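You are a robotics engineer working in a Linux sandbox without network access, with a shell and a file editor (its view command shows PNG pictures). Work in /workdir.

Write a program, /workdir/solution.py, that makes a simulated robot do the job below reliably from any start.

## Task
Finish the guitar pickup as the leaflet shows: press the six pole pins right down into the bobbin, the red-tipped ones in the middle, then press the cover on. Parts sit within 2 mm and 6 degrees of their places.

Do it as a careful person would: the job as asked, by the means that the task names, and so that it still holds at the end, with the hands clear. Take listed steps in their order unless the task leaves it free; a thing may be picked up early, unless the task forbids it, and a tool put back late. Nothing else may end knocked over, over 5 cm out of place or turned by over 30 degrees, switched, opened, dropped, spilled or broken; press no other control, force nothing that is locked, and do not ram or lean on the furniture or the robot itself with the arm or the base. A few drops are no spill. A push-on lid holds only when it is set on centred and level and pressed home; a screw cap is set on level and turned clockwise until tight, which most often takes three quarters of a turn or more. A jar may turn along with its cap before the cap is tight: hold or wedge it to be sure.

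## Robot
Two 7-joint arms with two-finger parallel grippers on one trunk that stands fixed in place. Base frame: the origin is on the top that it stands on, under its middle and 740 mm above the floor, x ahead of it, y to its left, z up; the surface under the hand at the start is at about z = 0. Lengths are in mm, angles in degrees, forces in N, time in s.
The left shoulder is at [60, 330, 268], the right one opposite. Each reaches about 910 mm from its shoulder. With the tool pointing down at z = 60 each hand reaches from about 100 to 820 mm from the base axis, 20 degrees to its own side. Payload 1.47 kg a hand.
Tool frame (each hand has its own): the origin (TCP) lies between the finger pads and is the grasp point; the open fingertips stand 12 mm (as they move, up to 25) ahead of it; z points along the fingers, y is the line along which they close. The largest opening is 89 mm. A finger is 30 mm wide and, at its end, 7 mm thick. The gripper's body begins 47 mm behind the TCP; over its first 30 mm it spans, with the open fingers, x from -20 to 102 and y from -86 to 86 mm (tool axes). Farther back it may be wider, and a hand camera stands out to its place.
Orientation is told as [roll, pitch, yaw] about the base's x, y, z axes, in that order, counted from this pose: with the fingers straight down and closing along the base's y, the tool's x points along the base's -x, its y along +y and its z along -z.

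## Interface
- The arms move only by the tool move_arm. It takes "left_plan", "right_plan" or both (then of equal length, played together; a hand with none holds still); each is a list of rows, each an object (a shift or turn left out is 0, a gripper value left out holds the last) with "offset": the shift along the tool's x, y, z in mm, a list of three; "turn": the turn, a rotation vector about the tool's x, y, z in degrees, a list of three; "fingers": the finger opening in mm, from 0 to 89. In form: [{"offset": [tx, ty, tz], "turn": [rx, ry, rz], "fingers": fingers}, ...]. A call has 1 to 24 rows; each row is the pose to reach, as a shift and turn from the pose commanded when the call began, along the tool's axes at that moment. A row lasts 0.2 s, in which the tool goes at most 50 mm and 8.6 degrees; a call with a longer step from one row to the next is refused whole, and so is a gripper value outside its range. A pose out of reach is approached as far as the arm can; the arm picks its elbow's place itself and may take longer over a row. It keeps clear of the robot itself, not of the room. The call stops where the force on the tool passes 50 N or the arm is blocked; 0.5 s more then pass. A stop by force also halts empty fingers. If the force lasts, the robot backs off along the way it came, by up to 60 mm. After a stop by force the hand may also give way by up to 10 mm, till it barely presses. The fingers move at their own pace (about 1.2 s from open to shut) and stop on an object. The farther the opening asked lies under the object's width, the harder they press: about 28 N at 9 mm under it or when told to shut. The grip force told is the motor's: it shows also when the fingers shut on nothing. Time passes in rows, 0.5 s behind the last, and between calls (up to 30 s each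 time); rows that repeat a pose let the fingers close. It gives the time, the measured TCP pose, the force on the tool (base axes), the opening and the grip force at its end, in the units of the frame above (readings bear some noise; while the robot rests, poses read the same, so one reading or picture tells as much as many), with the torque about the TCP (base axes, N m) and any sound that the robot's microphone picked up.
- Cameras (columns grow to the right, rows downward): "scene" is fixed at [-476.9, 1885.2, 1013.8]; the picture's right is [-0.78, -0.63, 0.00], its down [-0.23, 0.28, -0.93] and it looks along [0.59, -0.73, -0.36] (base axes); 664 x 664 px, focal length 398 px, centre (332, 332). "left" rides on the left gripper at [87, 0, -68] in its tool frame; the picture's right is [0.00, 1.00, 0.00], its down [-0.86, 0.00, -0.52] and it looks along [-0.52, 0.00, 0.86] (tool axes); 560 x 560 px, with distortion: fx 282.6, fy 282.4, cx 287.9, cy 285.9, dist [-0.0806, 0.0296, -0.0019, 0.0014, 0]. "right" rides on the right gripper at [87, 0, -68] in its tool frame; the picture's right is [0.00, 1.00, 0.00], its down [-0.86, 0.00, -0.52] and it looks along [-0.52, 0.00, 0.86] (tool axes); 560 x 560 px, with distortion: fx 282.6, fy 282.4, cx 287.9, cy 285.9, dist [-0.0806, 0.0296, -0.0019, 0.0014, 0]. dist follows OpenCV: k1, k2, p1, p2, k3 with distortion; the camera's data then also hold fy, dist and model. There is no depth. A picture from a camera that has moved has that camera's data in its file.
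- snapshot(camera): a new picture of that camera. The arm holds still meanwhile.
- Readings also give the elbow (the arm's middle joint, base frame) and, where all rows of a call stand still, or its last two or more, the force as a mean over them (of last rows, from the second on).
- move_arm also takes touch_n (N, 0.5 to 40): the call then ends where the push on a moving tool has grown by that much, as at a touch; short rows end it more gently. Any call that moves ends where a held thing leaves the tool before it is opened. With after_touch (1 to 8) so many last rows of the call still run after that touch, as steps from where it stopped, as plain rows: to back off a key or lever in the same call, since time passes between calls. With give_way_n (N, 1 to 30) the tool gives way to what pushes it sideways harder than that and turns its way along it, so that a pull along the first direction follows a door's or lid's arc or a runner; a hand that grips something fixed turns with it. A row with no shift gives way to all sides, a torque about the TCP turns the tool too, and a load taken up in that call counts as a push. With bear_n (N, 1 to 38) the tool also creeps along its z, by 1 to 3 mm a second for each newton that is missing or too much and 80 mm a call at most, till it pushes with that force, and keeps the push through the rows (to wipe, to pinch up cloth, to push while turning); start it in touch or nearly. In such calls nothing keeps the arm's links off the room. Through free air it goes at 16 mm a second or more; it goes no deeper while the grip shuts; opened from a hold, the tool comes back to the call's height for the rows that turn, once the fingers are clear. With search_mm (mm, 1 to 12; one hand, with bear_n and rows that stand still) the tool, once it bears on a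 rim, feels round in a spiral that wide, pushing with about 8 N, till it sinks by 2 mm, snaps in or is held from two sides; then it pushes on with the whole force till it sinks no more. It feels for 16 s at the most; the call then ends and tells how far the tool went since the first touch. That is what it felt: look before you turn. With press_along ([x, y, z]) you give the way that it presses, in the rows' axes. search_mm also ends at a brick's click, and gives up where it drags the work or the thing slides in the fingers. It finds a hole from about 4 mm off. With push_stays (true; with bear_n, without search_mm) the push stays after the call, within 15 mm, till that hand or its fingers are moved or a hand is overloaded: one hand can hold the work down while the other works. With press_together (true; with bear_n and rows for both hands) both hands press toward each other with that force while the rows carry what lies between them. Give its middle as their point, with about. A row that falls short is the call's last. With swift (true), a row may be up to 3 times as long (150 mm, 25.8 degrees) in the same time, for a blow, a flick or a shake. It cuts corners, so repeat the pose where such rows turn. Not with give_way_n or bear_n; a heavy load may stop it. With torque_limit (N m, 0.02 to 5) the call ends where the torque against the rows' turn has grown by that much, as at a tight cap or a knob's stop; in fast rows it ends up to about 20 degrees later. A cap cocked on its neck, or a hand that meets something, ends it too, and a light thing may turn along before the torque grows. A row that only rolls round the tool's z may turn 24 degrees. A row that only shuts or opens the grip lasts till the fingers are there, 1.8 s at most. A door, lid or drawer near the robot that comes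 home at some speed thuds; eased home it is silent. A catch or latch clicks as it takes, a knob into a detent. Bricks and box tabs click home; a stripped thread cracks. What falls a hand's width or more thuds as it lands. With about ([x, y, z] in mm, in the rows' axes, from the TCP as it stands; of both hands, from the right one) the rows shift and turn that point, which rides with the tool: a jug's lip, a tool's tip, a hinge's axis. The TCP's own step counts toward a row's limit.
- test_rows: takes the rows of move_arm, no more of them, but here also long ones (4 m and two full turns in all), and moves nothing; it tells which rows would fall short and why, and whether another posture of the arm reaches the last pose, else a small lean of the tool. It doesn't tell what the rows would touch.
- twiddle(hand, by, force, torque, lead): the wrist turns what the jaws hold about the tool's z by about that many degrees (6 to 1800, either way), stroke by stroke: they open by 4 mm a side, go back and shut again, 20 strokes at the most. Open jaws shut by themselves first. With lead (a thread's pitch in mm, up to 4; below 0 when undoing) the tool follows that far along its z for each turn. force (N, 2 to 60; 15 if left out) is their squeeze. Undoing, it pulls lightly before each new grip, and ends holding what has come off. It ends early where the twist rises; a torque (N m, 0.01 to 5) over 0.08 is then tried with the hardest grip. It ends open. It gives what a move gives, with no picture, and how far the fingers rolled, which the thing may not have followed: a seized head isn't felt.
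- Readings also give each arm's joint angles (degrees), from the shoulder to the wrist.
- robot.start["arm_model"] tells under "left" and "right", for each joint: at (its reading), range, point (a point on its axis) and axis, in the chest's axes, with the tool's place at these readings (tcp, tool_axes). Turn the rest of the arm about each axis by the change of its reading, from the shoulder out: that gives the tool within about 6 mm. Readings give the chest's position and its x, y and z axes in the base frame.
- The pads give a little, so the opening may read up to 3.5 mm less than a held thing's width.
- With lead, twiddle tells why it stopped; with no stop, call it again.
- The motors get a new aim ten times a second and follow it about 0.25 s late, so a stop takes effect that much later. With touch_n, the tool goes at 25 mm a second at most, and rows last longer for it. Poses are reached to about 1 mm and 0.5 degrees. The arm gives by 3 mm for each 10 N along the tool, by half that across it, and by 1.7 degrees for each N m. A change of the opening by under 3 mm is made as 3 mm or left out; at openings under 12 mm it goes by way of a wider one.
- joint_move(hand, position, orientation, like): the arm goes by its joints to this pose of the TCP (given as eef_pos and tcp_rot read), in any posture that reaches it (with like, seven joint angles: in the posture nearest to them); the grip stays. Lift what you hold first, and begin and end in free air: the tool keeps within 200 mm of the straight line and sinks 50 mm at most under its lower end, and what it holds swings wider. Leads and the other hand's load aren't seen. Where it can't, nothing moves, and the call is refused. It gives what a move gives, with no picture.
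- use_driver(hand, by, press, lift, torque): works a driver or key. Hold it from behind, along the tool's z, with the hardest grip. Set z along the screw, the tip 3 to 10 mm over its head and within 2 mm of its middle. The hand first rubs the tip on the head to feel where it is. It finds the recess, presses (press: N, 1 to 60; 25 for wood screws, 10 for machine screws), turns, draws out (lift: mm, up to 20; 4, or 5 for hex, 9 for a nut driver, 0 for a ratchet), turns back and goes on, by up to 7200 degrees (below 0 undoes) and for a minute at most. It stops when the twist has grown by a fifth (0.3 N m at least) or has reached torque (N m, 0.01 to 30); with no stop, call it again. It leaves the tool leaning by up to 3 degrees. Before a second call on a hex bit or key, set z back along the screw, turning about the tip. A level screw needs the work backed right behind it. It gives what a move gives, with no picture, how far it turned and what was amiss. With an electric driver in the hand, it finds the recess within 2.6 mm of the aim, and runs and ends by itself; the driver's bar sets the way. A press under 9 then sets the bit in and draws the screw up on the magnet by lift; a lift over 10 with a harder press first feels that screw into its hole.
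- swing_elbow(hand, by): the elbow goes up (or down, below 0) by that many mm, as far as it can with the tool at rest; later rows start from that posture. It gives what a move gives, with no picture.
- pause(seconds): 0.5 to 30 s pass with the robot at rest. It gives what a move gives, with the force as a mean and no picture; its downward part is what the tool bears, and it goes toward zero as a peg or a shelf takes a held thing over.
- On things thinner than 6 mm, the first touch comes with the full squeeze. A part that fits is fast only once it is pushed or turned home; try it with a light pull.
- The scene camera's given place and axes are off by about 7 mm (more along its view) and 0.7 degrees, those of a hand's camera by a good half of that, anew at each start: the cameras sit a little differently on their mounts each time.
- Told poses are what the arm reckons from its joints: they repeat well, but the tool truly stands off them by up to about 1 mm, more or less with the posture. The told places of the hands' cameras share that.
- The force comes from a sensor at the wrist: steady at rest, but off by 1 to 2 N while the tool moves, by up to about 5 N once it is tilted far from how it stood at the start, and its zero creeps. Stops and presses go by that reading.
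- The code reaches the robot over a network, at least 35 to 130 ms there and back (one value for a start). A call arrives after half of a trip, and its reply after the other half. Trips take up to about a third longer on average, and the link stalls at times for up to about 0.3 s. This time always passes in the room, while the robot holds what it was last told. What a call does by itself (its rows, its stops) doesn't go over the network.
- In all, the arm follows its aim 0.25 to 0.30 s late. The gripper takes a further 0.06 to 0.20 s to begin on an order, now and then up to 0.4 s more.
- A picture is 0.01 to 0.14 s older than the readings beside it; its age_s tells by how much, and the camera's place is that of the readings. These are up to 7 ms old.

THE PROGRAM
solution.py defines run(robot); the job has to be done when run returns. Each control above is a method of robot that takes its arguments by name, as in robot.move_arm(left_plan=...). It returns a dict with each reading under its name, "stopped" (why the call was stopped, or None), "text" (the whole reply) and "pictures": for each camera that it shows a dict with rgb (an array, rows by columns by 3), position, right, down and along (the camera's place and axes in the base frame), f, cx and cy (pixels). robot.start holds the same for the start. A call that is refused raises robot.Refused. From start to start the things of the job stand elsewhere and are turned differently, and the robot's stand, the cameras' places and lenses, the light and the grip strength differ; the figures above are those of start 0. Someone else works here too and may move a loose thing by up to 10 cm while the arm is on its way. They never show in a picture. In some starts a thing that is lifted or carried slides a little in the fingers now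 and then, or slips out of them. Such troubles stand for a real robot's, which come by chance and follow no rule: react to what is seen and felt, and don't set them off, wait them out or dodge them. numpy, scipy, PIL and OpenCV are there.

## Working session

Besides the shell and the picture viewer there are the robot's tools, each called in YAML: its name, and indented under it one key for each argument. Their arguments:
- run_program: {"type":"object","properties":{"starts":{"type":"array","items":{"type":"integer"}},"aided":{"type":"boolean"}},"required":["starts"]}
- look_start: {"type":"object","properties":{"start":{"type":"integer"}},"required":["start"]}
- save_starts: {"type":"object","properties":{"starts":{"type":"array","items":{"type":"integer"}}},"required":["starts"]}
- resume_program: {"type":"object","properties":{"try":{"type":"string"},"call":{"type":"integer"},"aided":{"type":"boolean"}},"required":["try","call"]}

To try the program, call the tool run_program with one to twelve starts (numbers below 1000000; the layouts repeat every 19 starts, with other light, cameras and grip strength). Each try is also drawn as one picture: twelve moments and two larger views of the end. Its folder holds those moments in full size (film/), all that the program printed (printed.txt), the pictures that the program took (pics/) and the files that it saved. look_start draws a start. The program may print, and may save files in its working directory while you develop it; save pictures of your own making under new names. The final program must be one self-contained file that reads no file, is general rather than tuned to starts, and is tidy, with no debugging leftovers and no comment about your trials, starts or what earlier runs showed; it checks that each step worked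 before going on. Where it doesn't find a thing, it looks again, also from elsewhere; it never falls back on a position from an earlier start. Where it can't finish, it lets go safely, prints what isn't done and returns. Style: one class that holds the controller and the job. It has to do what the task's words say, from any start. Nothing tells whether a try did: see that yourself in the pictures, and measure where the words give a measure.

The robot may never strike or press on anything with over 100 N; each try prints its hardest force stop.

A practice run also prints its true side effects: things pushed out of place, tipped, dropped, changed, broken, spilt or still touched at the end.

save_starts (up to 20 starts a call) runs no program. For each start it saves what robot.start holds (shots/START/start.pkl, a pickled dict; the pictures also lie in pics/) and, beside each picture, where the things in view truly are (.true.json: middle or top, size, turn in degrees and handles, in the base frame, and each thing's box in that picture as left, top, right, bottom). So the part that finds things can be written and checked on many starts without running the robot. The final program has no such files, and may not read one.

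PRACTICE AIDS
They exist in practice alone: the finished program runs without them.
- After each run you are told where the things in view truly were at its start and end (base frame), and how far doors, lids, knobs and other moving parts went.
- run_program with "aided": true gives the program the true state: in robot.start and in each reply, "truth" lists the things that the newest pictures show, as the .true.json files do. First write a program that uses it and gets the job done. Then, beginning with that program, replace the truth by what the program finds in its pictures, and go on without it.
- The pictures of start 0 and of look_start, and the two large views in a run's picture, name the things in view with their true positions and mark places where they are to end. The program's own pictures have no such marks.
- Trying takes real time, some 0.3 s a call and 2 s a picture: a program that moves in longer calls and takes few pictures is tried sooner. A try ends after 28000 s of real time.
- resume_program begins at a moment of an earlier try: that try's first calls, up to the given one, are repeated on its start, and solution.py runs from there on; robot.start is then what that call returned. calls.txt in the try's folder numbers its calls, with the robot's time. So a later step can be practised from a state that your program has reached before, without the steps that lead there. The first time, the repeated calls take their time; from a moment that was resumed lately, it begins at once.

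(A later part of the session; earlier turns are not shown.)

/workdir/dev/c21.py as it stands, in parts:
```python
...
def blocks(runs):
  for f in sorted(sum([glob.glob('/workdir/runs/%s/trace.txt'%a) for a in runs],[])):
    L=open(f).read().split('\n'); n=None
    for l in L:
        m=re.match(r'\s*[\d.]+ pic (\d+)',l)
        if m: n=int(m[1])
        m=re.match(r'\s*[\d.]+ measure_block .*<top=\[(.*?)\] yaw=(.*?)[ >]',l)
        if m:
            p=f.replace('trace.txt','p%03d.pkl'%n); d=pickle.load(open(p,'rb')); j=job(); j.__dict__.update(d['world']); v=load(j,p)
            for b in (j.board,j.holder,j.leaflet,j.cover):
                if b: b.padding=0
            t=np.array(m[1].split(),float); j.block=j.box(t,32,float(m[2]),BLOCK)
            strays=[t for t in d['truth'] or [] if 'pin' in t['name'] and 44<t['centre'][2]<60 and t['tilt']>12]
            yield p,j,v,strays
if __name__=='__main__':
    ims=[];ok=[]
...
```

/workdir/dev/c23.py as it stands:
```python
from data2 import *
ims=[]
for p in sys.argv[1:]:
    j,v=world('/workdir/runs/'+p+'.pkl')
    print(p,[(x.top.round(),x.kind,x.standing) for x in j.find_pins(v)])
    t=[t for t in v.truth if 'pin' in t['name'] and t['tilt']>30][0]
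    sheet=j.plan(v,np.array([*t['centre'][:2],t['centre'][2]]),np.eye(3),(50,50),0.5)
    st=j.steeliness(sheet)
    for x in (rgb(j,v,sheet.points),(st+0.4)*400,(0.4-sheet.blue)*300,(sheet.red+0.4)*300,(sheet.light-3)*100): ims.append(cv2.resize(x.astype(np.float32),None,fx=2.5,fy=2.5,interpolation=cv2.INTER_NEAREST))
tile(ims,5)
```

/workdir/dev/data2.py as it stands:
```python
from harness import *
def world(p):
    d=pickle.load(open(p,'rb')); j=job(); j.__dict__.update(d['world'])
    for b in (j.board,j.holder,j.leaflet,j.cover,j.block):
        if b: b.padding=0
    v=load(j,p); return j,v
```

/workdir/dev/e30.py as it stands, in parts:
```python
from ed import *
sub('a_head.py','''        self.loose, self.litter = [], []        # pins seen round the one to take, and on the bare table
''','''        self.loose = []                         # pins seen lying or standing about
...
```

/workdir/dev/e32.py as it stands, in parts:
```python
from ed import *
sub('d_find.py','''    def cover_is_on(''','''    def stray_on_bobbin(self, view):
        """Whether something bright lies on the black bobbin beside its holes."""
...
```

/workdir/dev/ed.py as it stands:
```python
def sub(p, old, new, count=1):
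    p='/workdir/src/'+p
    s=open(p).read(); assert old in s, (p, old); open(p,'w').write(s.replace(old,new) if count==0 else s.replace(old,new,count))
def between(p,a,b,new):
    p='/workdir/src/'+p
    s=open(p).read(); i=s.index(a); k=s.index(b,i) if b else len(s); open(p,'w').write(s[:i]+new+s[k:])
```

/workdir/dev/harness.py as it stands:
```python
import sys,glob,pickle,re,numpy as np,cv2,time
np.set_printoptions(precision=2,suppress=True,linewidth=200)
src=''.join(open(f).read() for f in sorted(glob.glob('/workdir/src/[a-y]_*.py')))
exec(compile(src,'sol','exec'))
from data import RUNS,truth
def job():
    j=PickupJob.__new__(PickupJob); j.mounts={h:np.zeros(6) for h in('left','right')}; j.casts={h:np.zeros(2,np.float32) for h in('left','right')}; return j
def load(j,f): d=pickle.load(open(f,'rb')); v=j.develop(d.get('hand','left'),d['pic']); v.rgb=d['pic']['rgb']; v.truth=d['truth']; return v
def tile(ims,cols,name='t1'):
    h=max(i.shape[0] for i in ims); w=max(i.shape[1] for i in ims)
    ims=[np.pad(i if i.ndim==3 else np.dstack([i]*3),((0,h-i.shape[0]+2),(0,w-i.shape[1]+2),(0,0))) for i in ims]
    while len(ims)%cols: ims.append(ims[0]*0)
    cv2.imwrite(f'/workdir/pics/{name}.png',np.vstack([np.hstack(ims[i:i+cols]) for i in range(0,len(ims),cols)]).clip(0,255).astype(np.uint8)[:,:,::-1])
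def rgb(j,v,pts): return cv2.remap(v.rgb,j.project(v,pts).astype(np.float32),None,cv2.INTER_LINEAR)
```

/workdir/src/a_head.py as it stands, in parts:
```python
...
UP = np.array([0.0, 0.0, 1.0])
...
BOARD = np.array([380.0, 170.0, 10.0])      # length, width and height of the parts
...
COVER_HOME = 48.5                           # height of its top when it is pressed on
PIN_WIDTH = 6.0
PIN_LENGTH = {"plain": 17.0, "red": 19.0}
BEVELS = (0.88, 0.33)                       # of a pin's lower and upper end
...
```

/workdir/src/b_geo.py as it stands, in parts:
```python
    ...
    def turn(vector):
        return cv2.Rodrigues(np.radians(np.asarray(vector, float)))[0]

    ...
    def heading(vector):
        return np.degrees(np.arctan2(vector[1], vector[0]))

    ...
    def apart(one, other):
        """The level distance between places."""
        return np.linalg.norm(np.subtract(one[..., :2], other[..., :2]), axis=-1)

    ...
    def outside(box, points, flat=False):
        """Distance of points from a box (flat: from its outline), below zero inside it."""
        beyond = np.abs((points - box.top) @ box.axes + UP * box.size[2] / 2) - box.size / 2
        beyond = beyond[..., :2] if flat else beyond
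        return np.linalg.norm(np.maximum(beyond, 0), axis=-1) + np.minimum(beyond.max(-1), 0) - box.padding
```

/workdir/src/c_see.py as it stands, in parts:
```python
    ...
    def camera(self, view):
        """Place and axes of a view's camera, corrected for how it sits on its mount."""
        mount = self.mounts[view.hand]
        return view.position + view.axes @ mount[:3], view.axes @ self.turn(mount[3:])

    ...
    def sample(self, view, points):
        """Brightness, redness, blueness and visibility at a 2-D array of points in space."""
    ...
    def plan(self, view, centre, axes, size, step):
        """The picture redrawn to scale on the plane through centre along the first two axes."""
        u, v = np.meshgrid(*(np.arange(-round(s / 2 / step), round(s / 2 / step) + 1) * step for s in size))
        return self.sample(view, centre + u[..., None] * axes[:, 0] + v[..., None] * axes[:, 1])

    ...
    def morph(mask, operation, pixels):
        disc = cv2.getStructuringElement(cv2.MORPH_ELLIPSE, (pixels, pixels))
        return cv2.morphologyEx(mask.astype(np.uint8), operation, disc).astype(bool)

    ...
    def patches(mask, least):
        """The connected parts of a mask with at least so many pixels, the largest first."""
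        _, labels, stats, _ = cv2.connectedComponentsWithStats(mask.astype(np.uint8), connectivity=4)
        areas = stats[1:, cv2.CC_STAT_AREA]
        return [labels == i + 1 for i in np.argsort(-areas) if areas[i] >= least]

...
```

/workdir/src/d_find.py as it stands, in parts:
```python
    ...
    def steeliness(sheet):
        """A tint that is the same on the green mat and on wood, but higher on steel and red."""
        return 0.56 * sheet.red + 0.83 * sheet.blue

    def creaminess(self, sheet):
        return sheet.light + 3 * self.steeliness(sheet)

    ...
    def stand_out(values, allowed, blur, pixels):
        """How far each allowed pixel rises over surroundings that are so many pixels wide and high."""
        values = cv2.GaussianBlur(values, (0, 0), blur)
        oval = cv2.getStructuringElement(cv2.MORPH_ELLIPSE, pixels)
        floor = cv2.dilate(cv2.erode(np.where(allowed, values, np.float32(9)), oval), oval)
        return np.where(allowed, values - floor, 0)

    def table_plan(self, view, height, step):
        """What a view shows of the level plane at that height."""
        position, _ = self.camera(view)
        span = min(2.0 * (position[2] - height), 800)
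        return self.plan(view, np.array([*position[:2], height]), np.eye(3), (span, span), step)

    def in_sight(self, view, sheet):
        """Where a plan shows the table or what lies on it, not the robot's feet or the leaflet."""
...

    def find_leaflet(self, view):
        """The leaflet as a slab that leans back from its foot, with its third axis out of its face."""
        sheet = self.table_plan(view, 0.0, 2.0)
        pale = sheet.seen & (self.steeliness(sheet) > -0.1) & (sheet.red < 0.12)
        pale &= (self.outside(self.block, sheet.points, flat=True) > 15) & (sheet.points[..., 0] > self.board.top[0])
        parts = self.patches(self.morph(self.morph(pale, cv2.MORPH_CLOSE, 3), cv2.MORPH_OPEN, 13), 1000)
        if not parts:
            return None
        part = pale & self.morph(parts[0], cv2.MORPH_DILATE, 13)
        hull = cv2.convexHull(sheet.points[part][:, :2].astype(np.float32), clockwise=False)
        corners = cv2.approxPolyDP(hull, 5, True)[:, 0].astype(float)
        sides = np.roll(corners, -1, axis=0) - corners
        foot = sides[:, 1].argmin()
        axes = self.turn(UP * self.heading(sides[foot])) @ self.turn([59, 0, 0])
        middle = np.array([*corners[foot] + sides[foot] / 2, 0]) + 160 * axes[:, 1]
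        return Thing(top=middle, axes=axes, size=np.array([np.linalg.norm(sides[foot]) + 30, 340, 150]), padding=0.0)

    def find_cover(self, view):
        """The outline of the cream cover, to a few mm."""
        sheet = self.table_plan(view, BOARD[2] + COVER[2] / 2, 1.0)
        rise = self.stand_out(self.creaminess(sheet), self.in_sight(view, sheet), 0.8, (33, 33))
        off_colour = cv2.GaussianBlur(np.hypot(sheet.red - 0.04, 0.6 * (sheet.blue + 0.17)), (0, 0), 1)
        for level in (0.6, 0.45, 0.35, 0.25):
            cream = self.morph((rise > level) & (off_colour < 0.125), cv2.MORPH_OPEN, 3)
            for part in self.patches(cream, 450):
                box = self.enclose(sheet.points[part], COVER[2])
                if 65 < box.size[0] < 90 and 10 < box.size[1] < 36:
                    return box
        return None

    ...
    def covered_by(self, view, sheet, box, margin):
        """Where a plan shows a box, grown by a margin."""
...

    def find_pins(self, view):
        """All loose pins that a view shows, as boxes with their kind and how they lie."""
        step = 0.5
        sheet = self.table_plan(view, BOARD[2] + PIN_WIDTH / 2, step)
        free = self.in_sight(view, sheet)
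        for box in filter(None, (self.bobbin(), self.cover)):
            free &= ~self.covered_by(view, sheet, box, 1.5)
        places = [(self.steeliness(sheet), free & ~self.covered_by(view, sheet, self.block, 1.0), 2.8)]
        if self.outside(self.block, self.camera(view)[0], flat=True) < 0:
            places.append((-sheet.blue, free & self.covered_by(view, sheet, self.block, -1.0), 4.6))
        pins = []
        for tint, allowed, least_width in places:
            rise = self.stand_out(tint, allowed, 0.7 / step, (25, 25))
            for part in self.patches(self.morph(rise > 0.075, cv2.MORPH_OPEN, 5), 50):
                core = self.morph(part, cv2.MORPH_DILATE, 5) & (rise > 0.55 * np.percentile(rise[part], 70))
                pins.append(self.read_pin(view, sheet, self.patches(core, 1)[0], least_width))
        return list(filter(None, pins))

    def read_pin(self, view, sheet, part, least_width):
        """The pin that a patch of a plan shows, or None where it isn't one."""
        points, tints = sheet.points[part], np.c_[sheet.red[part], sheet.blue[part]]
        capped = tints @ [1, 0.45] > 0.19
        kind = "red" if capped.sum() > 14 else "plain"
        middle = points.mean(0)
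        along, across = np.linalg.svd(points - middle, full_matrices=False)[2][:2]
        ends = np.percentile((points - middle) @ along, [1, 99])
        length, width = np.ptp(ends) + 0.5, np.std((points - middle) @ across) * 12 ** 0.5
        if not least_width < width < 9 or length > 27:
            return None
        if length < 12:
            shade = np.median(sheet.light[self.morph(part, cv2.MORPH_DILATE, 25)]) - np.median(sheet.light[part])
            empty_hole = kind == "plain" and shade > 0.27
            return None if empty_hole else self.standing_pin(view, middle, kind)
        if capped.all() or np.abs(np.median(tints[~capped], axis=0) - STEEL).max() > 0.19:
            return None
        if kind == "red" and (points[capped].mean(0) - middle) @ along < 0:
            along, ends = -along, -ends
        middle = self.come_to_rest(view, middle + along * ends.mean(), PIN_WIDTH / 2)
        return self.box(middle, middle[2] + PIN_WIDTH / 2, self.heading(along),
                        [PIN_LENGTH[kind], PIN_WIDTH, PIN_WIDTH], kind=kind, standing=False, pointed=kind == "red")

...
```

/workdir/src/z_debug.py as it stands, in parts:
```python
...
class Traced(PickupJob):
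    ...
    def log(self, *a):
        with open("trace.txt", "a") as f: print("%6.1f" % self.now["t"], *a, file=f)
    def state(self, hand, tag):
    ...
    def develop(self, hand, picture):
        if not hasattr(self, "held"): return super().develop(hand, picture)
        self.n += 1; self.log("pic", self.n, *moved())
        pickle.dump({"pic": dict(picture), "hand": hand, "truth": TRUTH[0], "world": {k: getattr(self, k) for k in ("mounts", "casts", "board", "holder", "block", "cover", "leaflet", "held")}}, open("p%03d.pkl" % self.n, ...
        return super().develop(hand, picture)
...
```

View /workdir/pics/t1.png

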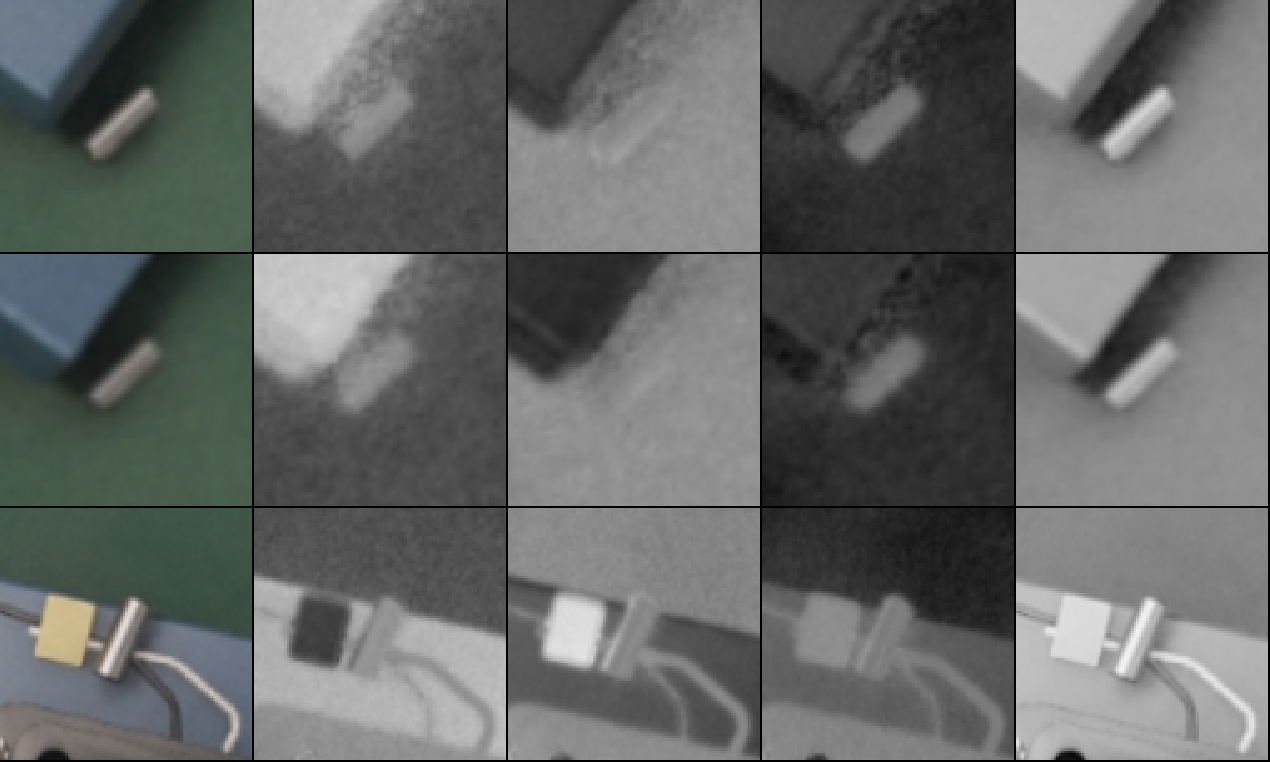

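```bash
cd /workdir/dev; cp ../src/d_find.py d_find_old.py; cat > e33.py <<'E'
from ed import *
between('d_find.py','    def find_pins(','    def read_pin','''    def find_pins(self, view):
        """All loose pins that a view shows, as boxes with their kind and how they lie."""
        step, block = 0.5, self.block
        sheet = self.table_plan(view, BOARD[2] + PIN_WIDTH / 2, step)

        def shows(box, margin):
            return self.covered_by(view, sheet, box, margin)

        free = self.in_sight(view, sheet) & ~shows(self.box(block.top, block.top[2] + 3, block.yaw, [84, 22, 3]), 1.0)
        for box in filter(None, (self.box(block.top, block.top[2] + 19, block.yaw, [68, 16, 19]), self.cover)):
            free &= ~shows(box, 1.5)
        cool = (shows(self.board, -4.0) & ~shows(self.holder, 3.0)) | shows(block, -1.0)
        tape = self.morph(self.morph(sheet.blue < -0.4, cv2.MORPH_OPEN, 9), cv2.MORPH_DILATE, 7)
        grounds = [(self.steeliness(sheet), free & ~shows(block, 1.0), 5, 2.8),
                   (sheet.red - np.maximum(sheet.blue, 0) / 2, free & cool & ~tape, 9, 4.6)]
        pins = []
        for tint, allowed, pixels, least_width in grounds:
            rise = self.stand_out(tint, allowed, 0.7 / step, (25, 25))
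            for part in self.patches(self.morph(rise > 0.075, cv2.MORPH_OPEN, 5), 50):
                core = self.morph(part, cv2.MORPH_DILATE, 5) & (rise > 0.55 * np.percentile(rise[part], 70))
                core = self.morph(core, cv2.MORPH_OPEN, pixels) if pixels > 5 else core
                for patch in self.patches(core, 1)[:1 + (pixels > 5)]:
                    pin = self.read_pin(view, sheet, patch, least_width)
                    if pin and (pixels == 5 or all(self.apart(pin.top, other.top) > 8 for other in pins)):
                        pins.append(pin)
        return pins

''')
E
python3 e33.py; cat > c24.py <<'E'
from data2 import *
import os
from multiprocessing import Pool
def one(p):
    try: j,v=world(p)
    except Exception as e: return None
    if not j.holder or not v.truth or not j.mounts[v.hand].any(): return None
    eye=j.camera(v)[0]
    if not 150<eye[2]<310 or j.apart(eye,j.block.top)>150 or j.held: return None
    tb=[t for t in v.truth if t['name'].startswith('clamp')]
    if not tb or j.apart(np.array(tb[0]['centre']),j.block.top)>3: return None
    tc=[t for t in v.truth if t['name'].startswith('cream')]
    if tc and (not j.cover or j.apart(np.array(tc[0]['centre']),j.cover.top)>8): return None
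    pins=j.find_pins(v)
    T=[t for t in v.truth if 'pin' in t['name']]
    miss=[];fp=[];err=[]
    for t in T:
        c=np.array(t['centre'])
        if t['tilt']<60 or j.apart(c,eye)>120 or not j.sample(v,c[None,None]+[[[0,0,0],[10,10,0],[-10,-10,0],[10,-10,0],[-10,10,0]]]).seen.all(): continue
        if j.outside(j.block,c,flat=True)>25 or c[2]>45: continue
        d=[j.apart(x.top,c) for x in pins]
        if min(d,default=99)>6: miss.append(c)
        else: x=pins[np.argmin(d)]; err.append((min(d),(x.yaw-t['yaw'])%180-90,c[2],x.standing))
    for x in pins:
        if min((j.apart(x.top,np.array(t['centre'])) for t in T),default=99)>15 and j.apart(x.top,eye)<150: fp.append(x.top)
    return p,miss,fp,err
if __name__=='__main__':
    fs=sorted(glob.glob('/workdir/runs/02[6-9]_*/p*.pkl'))[::int(sys.argv[1])]
    R=[r for r in Pool(2).map(one,fs,8) if r]
    pickle.dump(R,open('R.pkl','wb'))
    print(len(R),'found',sum(len(r[3]) for r in R),'missed',sum(len(r[1]) for r in R),'false',sum(len(r[2]) for r in R))
    for name,k in (('t1',1),('t2',2)):
        ims=[];seen=set()
        for r in R:
            for c in r[k]:
                key=(r[0].split('/')[-2],*(c[:2]//8))
                if sum(s[:3]==key for s in seen)>1: continue
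                seen.add((*key,r[0])); j,v=world(r[0])
                im=np.ascontiguousarray(rgb(j,v,j.plan(v,c,np.eye(3),(50,50),0.33).points)); cv2.putText(im,r[0][14:-4].replace('_start',' '),(2,12),0,0.4,(255,255,0),1); ims.append(im)
        if ims: tile(ims[:40],10,name)
E
time OMP_NUM_THREADS=1 python3 c24.py 1
```

```text
727 found 212 missed 50 false 77
real	4m14.046s
user	6m40.228s
sys	1m32.035s
```

View /workdir/pics/t1.png

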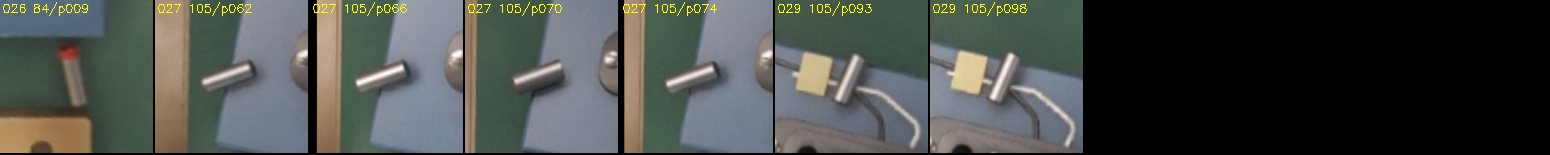

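View /workdir/pics/t2.png

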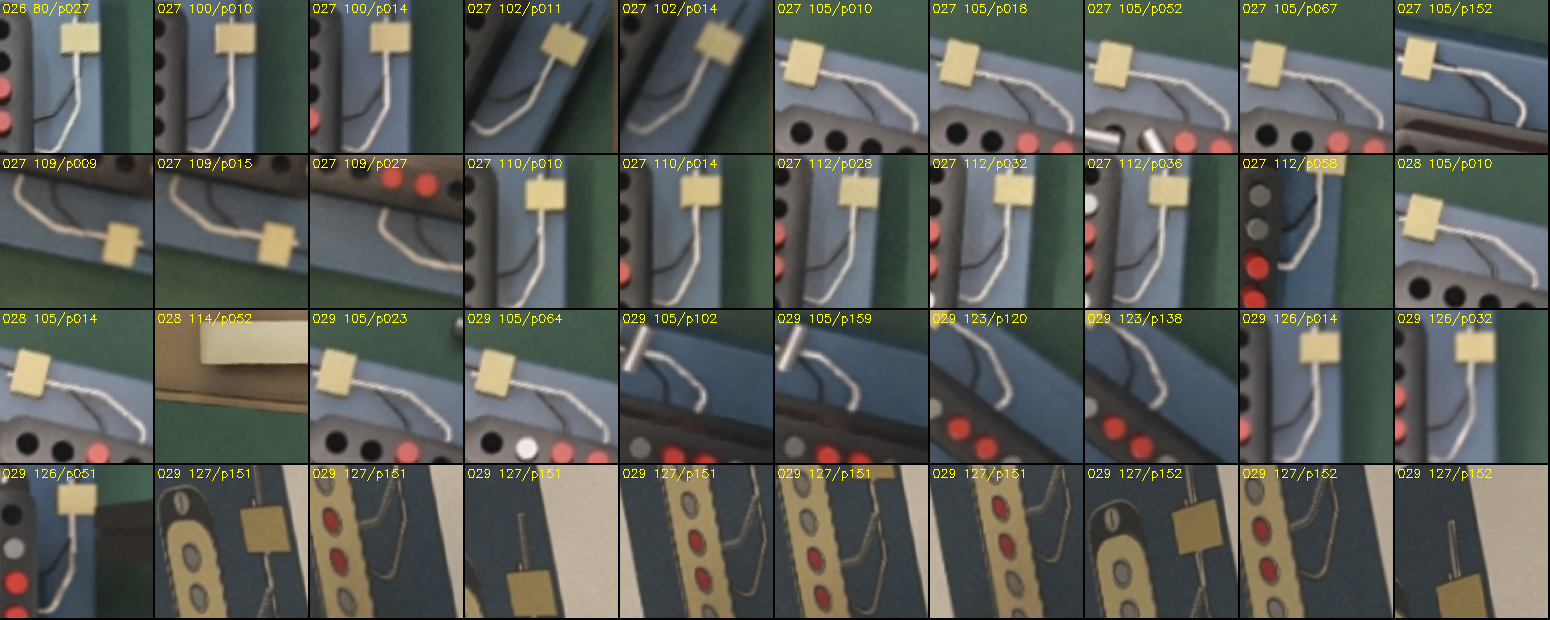

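```bash
cd /workdir/dev; cat > c25.py <<'E'
from data2 import *
rows=[];ims=[]
for f in sorted(glob.glob('/workdir/runs/02[6-9]_*/trace.txt')):
    L=open(f).read().split('\n'); n=None; k=0
    for l in L:
        m=re.match(r'\s*[\d.]+ pic (\d+)',l)
        if m: n=int(m[1])
        if ' find_leaflet ' in l:
            k+=1
            if k>3 and '127' not in f: continue
            p=f.replace('trace.txt','p%03d.pkl'%n); j,v=world(p); t=[t for t in v.truth if 'leaflet' in t['name']]
            if not t: continue
            t=t[0]; lf=j.find_leaflet(v)
            if not lf: print(p,'none'); continue
            A=j.turn(UP*t['yaw']); foot=lf.top-160*lf.axes[:,1]
            loc=(foot-t['centre'])@A
            print(p[14:],t['size'],'foot along %.0f across %.0f len %.0f dyaw %.1f'%(loc[0],loc[1]+t['size'][1]/2,lf.size[0]-30,j.heading(lf.axes[:,0])-t['yaw']))
E
python3 c25.py
```

```text
026_start79/p002.pkl [420.0, 193.0, 265.0] foot along -8 across 4 len 407 dyaw -0.3
026_start79/p020.pkl [420.0, 193.0, 265.0] foot along 11 across 4 len 249 dyaw 0.7
026_start79/p032.pkl [420.0, 193.0, 265.0] foot along 5 across 24 len 126 dyaw -20.4
026_start80/p002.pkl [420.0, 193.0, 265.0] foot along 7 across -0 len 412 dyaw -0.1
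/workdir/runs/026_start80/p058.pkl none
026_start84/p002.pkl [420.0, 193.0, 265.0] foot along 6 across 3 len 426 dyaw -0.1
026_start84/p022.pkl [420.0, 193.0, 265.0] foot along 2 across 4 len 419 dyaw -0.6
026_start84/p050.pkl [420.0, 193.0, 265.0] foot along 3 across 5 len 425 dyaw -0.6
026_start87/p002.pkl [420.0, 193.0, 265.0] foot along -9 across 11 len 384 dyaw 0.7
026_start87/p048.pkl [420.0, 193.0, 265.0] foot along -4 across 5 len 420 dyaw -0.1
026_start87/p052.pkl [420.0, 193.0, 265.0] foot along -2 across 5 len 422 dyaw 0.2
026_start92/p002.pkl [420.0, 193.0, 265.0] foot along -15 across 7 len 379 dyaw 0.3
026_start94/p002.pkl [420.0, 193.0, 265.0] foot along 2 across 6 len 419 dyaw -0.3
027_start100/p002.pkl [420.0, 193.0, 265.0] foot along 5 across 7 len 406 dyaw 0.4
027_start100/p040.pkl [420.0, 193.0, 265.0] foot along 41 across 5 len 300 dyaw 0.1
027_start100/p047.pkl [420.0, 193.0, 265.0] foot along 57 across 6 len 314 dyaw 0.6
027_start102/p002.pkl [420.0, 193.0, 265.0] foot along 47 across 13 len 94 dyaw -11.3
027_start105/p002.pkl [420.0, 193.0, 265.0] foot along 4 across -1 len 418 dyaw -0.8
027_start105/p028.pkl [420.0, 193.0, 265.0] foot along 9 across 4 len 406 dyaw -0.5
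027_start105/p049.pkl [420.0, 193.0, 265.0] foot along 14 across 5 len 398 dyaw -0.6
027_start109/p002.pkl [420.0, 193.0, 265.0] foot along -2 across 10 len 422 dyaw 0.7
027_start110/p002.pkl [420.0, 193.0, 265.0] foot along 17 across 9 len 396 dyaw 1.2
027_start112/p002.pkl [420.0, 193.0, 265.0] foot along 3 across 12 len 412 dyaw 0.4
027_start112/p047.pkl [420.0, 193.0, 265.0] foot along -1 across 6 len 418 dyaw 0.1
027_start98/p002.pkl [420.0, 193.0, 265.0] foot along -10 across 11 len 412 dyaw 0.6
027_start99/p002.pkl [420.0, 193.0, 265.0] foot along 6 across 3 len 422 dyaw -0.3
027_start99/p023.pkl [420.0, 193.0, 265.0] foot along -0 across 6 len 418 dyaw -0.4
027_start99/p028.pkl [420.0, 193.0, 265.0] foot along 4 across 6 len 420 dyaw -0.2
028_start105/p002.pkl [420.0, 193.0, 265.0] foot along 6 across -1 len 419 dyaw -0.5
028_start105/p057.pkl [420.0, 193.0, 265.0] foot along 5 across 6 len 418 dyaw -0.0
028_start105/p061.pkl [420.0, 193.0, 265.0] foot along 14 across 4 len 394 dyaw 0.5
028_start114/p002.pkl [420.0, 193.0, 265.0] foot along -10 across 1 len 389 dyaw 0.2
028_start115/p002.pkl [420.0, 193.0, 265.0] foot along -5 across -1 len 430 dyaw -0.4
028_start116/p002.pkl [420.0, 193.0, 265.0] foot along -1 across -1 len 420 dyaw 0.2
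028_start120/p002.pkl [420.0, 193.0, 265.0] foot along -0 across 9 len 425 dyaw -0.6
028_start120/p044.pkl [420.0, 193.0, 265.0] foot along 5 across 3 len 409 dyaw -0.3
028_start99/p002.pkl [420.0, 193.0, 265.0] foot along 5 across 2 len 409 dyaw -0.7
028_start99/p023.pkl [420.0, 193.0, 265.0] foot along 2 across 7 len 423 dyaw -0.6
028_start99/p028.pkl [420.0, 193.0, 265.0] foot along 0 across 5 len 413 dyaw -0.6
029_start105/p002.pkl [420.0, 193.0, 265.0] foot along 8 across -1 len 425 dyaw -0.3
029_start105/p018.pkl [420.0, 193.0, 265.0] foot along 16 across 4 len 389 dyaw -0.1
029_start105/p044.pkl [420.0, 193.0, 265.0] foot along 20 across 4 len 376 dyaw -0.1
029_start123/p002.pkl [420.0, 193.0, 265.0] foot along 3 across 7 len 413 dyaw 0.6
029_start123/p018.pkl [420.0, 193.0, 265.0] foot along 1 across 5 len 418 dyaw -0.3
029_start123/p040.pkl [420.0, 193.0, 265.0] foot along 2 across 4 len 414 dyaw -0.2
029_start126/p002.pkl [420.0, 193.0, 265.0] foot along 8 across 2 len 406 dyaw -0.1
029_start126/p020.pkl [420.0, 193.0, 265.0] foot along 24 across 7 len 366 dyaw -0.4
029_start126/p040.pkl [420.0, 193.0, 265.0] foot along 41 across 7 len 346 dyaw 0.1
029_start127/p002.pkl [420.0, 193.0, 265.0] foot along -6 across 3 len 410 dyaw -0.7
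029_start127/p018.pkl [420.0, 193.0, 265.0] foot along 87 across 7 len 220 dyaw -1.2
029_start127/p026.pkl [420.0, 193.0, 265.0] foot along 101 across 8 len 85 dyaw -7.3
029_start127/p045.pkl [420.0, 193.0, 265.0] foot along 88 across 7 len 184 dyaw 0.5
029_start127/p056.pkl [420.0, 193.0, 265.0] foot along 58 across 8 len 196 dyaw -1.2
029_start127/p066.pkl [420.0, 193.0, 265.0] foot along 68 across 8 len 175 dyaw -0.9
029_start127/p094.pkl [420.0, 193.0, 265.0] foot along 91 across 8 len 224 dyaw -0.4
029_start127/p111.pkl [420.0, 193.0, 265.0] foot along -10 across 7 len 390 dyaw 0.2
029_start127/p115.pkl [420.0, 193.0, 265.0] foot along -25 across 6 len 365 dyaw -0.1
029_start127/p136.pkl [420.0, 193.0, 265.0] foot along -105 across 8 len 214 dyaw 0.2
029_start127/p147.pkl [420.0, 193.0, 265.0] foot along -43 across 6 len 316 dyaw -1.0
029_start127/p155.pkl [420.0, 193.0, 265.0] foot along -17 across 7 len 390 dyaw -0.3
029_start127/p163.pkl [420.0, 193.0, 265.0] foot along -46 across 6 len 331 dyaw -0.4
029_start127/p172.pkl [420.0, 193.0, 265.0] foot along -54 across 5 len 300 dyaw -0.2
029_start127/p183.pkl [420.0, 193.0, 265.0] foot along -17 across 7 len 383 dyaw -0.3
029_start127/p196.pkl [420.0, 193.0, 265.0] foot along -12 across 7 len 387 dyaw 0.1
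029_start127/p208.pkl [420.0, 193.0, 265.0] foot along -6 across 8 len 403 dyaw 0.1
029_start127/p220.pkl [420.0, 193.0, 265.0] foot along -4 across 7 len 405 dyaw 0.2
```

```bash
cd /workdir/dev; cat > c26.py <<'E'
from data2 import *
ims=[];ms=[]
for p in sys.argv[1:]:
    j,v=world('/workdir/runs/'+p+'.pkl')
    sheet = j.table_plan(v, 0.0, 2.0)
    pale = sheet.seen & (j.steeliness(sheet) > -0.1) & (sheet.red < 0.12)
    im=rgb(j,v,sheet.points)*np.where(sheet.seen,1,0.5)[...,None]
    ims.append(im[:,150:]); ms.append(pale[:,150:]*255.)
tile(ims+ms,len(ims))
E
python3 c26.py 027_start102/p002 029_start127/p026 026_start79/p032 029_start127/p136 027_start100/p047 029_start126/p040
```

```text
(no output)
```

View /workdir/pics/t1.png

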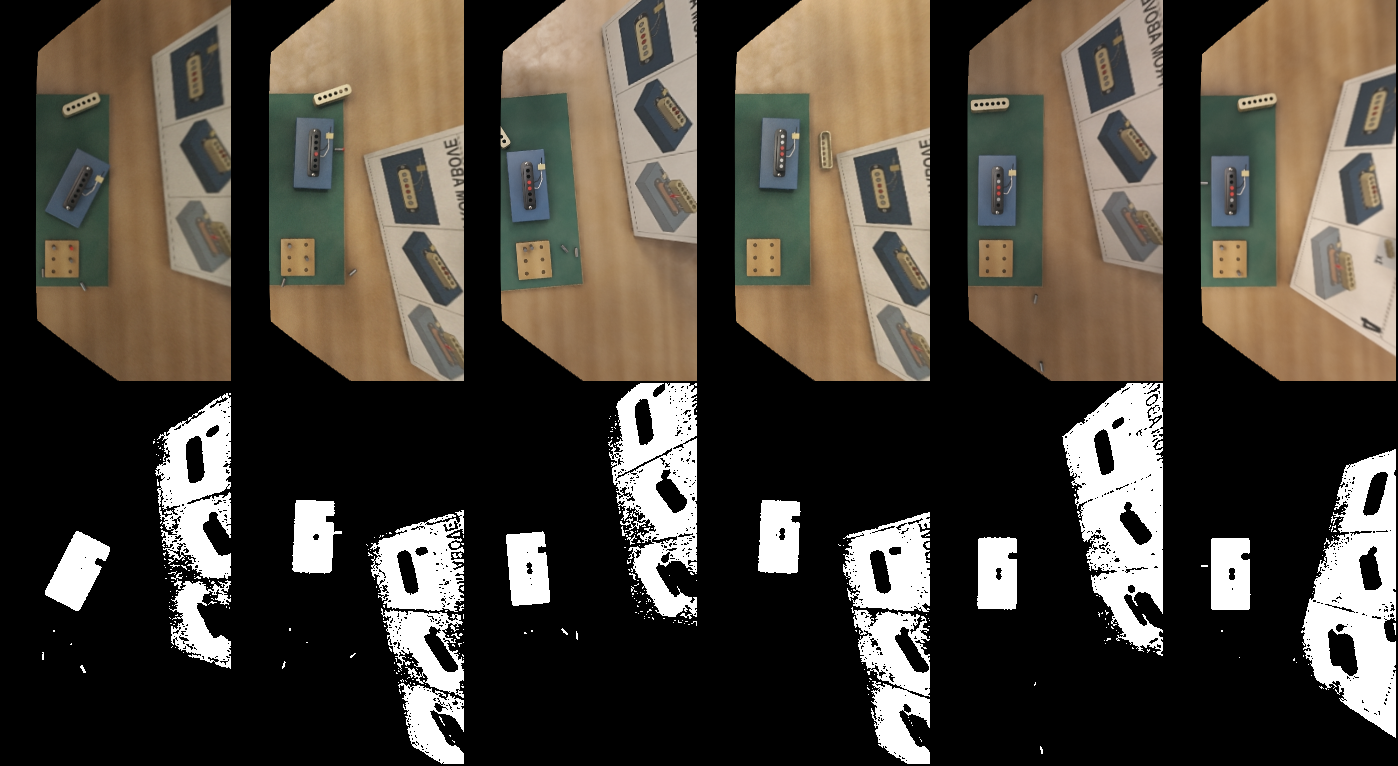

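```bash
cd /workdir/dev; cat > e34.py <<'E'
from ed import *
between('d_find.py','    def find_leaflet(','    def find_cover','''    def find_leaflet(self, view):
        """The leaflet as a slab that leans back from its foot, with its third axis out of its face."""
        sheet = self.table_plan(view, 0.0, 2.0)
        beyond = sheet.seen & (self.outside(self.board, sheet.points) > 4) & (sheet.points[..., 0] > self.board.top[0])
        beyond &= ~self.covered_by(view, sheet, self.block, 5)
        pale = np.where(beyond, np.clip(self.steeliness(sheet), -0.25, -0.1), 0).astype(np.float32)
        pale -= beyond * pale[beyond].mean()
        best = (6.0, None)
        for yaw in range(-130, -49, 2):
            axes = self.turn(UP * yaw) @ self.turn([LEAFLET_LEAN, 0, 0])
            rim = np.zeros((281, 281), np.float32)
            for grow, value in ((14, -1), (0, 1), (-14, 0)):
                corners = np.array([(-1, 0), (1, 0), (1.12, 1), (-1.12, 1)]) * [LEAFLET_WIDTH / 2 + grow, 70]
                corners = (corners - [[0, grow], [0, grow], [0, 0], [0, 0]]) @ self.turn(UP * yaw)[:2, :2].T
                cv2.fillConvexPoly(rim, (corners / 2 + 140).round().astype(np.int32), value)
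            _, score, _, (column, row) = cv2.minMaxLoc(cv2.filter2D(pale, -1, rim, borderType=cv2.BORDER_CONSTANT))
            if score > best[0]:
                best = (score, Thing(top=sheet.points[row, column] + 160 * axes[:, 1], axes=axes, padding=0.0, score=score,
                                     size=np.array([LEAFLET_WIDTH + 24, 340, 150])))
        return best[1]

''')
sub('a_head.py','PIN_WIDTH = 6.0\n','LEAFLET_WIDTH, LEAFLET_LEAN = 420.0, 59.0\nPIN_WIDTH = 6.0\n')
E
python3 e34.py; sed -i "s/len %.0f dyaw/score %.0f dyaw/; s/lf.size\[0\]-30/lf.score/; s/print(p\[14:\],t\['size'\],/print(p[14:],/" c25.py; time python3 c25.py | awk '{printf "%s %s %s %s %s | ", substr($1,5,length($1)-8),$4,$6,$8,$10} END{print ""}'
```

```text
start79/p002 5 3 171 1.0 | start79/p020 6 2 189 1.0 | start79/p032 5 1 187 1.0 | start80/p002 13 -2 239 1.0 | start80/p058 -527 167 40 -38.0 | start84/p002 9 0 230 -1.0 | start84/p022 10 2 248 -1.0 | start84/p050 8 2 251 -1.0 | start87/p002 -3 10 263 0.0 | start87/p048 -4 2 254 0.0 | start87/p052 -3 3 251 0.0 | start92/p002 8 5 231 1.0 | start94/p002 5 3 224 -0.0 | start100/p002 5 5 219 0.0 | start100/p040 4 2 234 0.0 | start100/p047 7 2 232 0.0 | start102/p002 8 -2 228 -0.0 | start105/p002 -1 -4 228 -1.0 | start105/p028 -0 2 237 -1.0 | start105/p049 -2 1 241 -1.0 | start109/p002 -7 5 253 1.0 | start110/p002 1 4 252 0.0 | start112/p002 -1 9 249 1.0 | start112/p047 -0 2 241 1.0 | start98/p002 -4 10 232 1.0 | start99/p002 12 -1 252 0.0 | start99/p023 8 3 251 0.0 | start99/p028 8 4 255 0.0 | start105/p002 -2 -3 230 -1.0 | start105/p057 -1 2 243 0.0 | start105/p061 -1 2 243 0.0 | start114/p002 -0 0 236 0.0 | start115/p002 2 -4 227 0.0 | start116/p002 8 -3 233 1.0 | start120/p002 -5 5 249 -1.0 | start120/p044 -4 2 253 -1.0 | start99/p002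 12 -1 253 0.0 | start99/p023 11 4 251 0.0 | start99/p028 9 3 252 0.0 | start105/p002 -1 -3 231 -1.0 | start105/p018 -4 1 239 -1.0 | start105/p044 -4 1 240 -1.0 | start123/p002 5 6 253 1.0 | start123/p018 0 1 239 -1.0 | start123/p040 1 2 241 -1.0 | start126/p002 11 -3 260 1.0 | start126/p020 1 2 249 -1.0 | start126/p040 1 2 250 -1.0 | start127/p002 -10 2 239 0.0 | start127/p018 -10 4 236 0.0 | start127/p026 -13 4 235 0.0 | start127/p045 -12 4 236 -1.0 | start127/p056 -10 4 237 -1.0 | start127/p066 -13 5 238 -1.0 | start127/p094 -12 4 237 -1.0 | start127/p111 -14 5 236 -1.0 | start127/p115 -11 4 229 -1.0 | start127/p136 -11 4 229 -1.0 | start127/p147 -9 4 233 0.0 | start127/p155 -11 5 235 0.0 | start127/p163 -10 4 236 0.0 | start127/p172 -12 4 234 -1.0 | start127/p183 -11 5 234 -1.0 | start127/p196 -6 4 233 1.0 | start127/p208 -9 5 232 1.0 | start127/p220 -14 5 230 -1.0 | 
real	2m18.851s
user	2m17.462s
sys	0m1.508s
```

```bash
cd /workdir/dev; python3 - <<'E'
from ed import *
sub('d_find.py','best = (6.0, None)','best = (100.0, None)')
sub('d_find.py','[(-1, 0), (1, 0), (1.12, 1), (-1.12, 1)]) * [LEAFLET_WIDTH / 2 + grow, 70]','[(-1, 0), (1, 0), (1.08, 1), (-1.08, 1)]) * [LEAFLET_WIDTH / 2 + grow, 50]')
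sub('d_find.py','LEAFLET_WIDTH + 24','LEAFLET_WIDTH + 28')
E
cat > c27.py <<'E'
from data2 import *
S={}
for p in sorted(glob.glob('/workdir/runs/0[12]*_*/p*.pkl')):
    try: d=pickle.load(open(p,'rb'))
    except Exception: continue
    if not isinstance(d,dict) or not d.get('truth') or 'world' not in d: continue
    t=[t for t in d['truth'] if t['name'].startswith('cream')]
    if not t or t[0]['centre'][2]>70: continue
    t=t[0]; S.setdefault((p.split('/')[-2],*(np.array(t['centre'])//6),t['tilt']//20),[]).append((p,t,d['pic']['position']))
pickle.dump(S,open('covers.pkl','wb'))
for k,v in S.items():
    if v[0][1]['tilt']>8: print(k[0],v[0][1]['centre'],v[0][1]['tilt'],len(v))
print(len(S))
E
python3 c27.py; python3 c23.py 2>/dev/null; python3 - <<'E'
import sys; sys.path.insert(0,'/workdir/dev')
from data2 import *
ims=[]
for p in ('029_start127/p110','029_start127/p113','029_start126/p080','027_start99/p135'):
    j,v=world('/workdir/runs/'+p+'.pkl'); t=[t for t in v.truth if t['name'].startswith('cream')][0]
    sheet=j.plan(v,np.array(t['centre']),np.eye(3),(110,110),0.5)
    for x in (rgb(j,v,sheet.points),(j.creaminess(sheet)-3)*100,(sheet.blue+0.6)*250,(sheet.red+0.4)*300,(sheet.light-3)*100,255-np.hypot(sheet.red - 0.04, 0.6 * (sheet.blue + 0.17))*1000): ims.append(x.astype(np.float32))
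tile(ims,6)
E
```

```text
024_start57 [305.0, -202.0, 10.0] 90 48
024_start75 [250.0, -407.0, 14.0] 16 49
026_start94 [249.0, -407.0, 14.0] 16 53
027_start99 [243.0, -27.0, 47.0] 10 101
028_start114 [306.0, -202.0, 10.0] 90 54
029_start127 [368.0, -236.0, 7.0] 180 120
71
```

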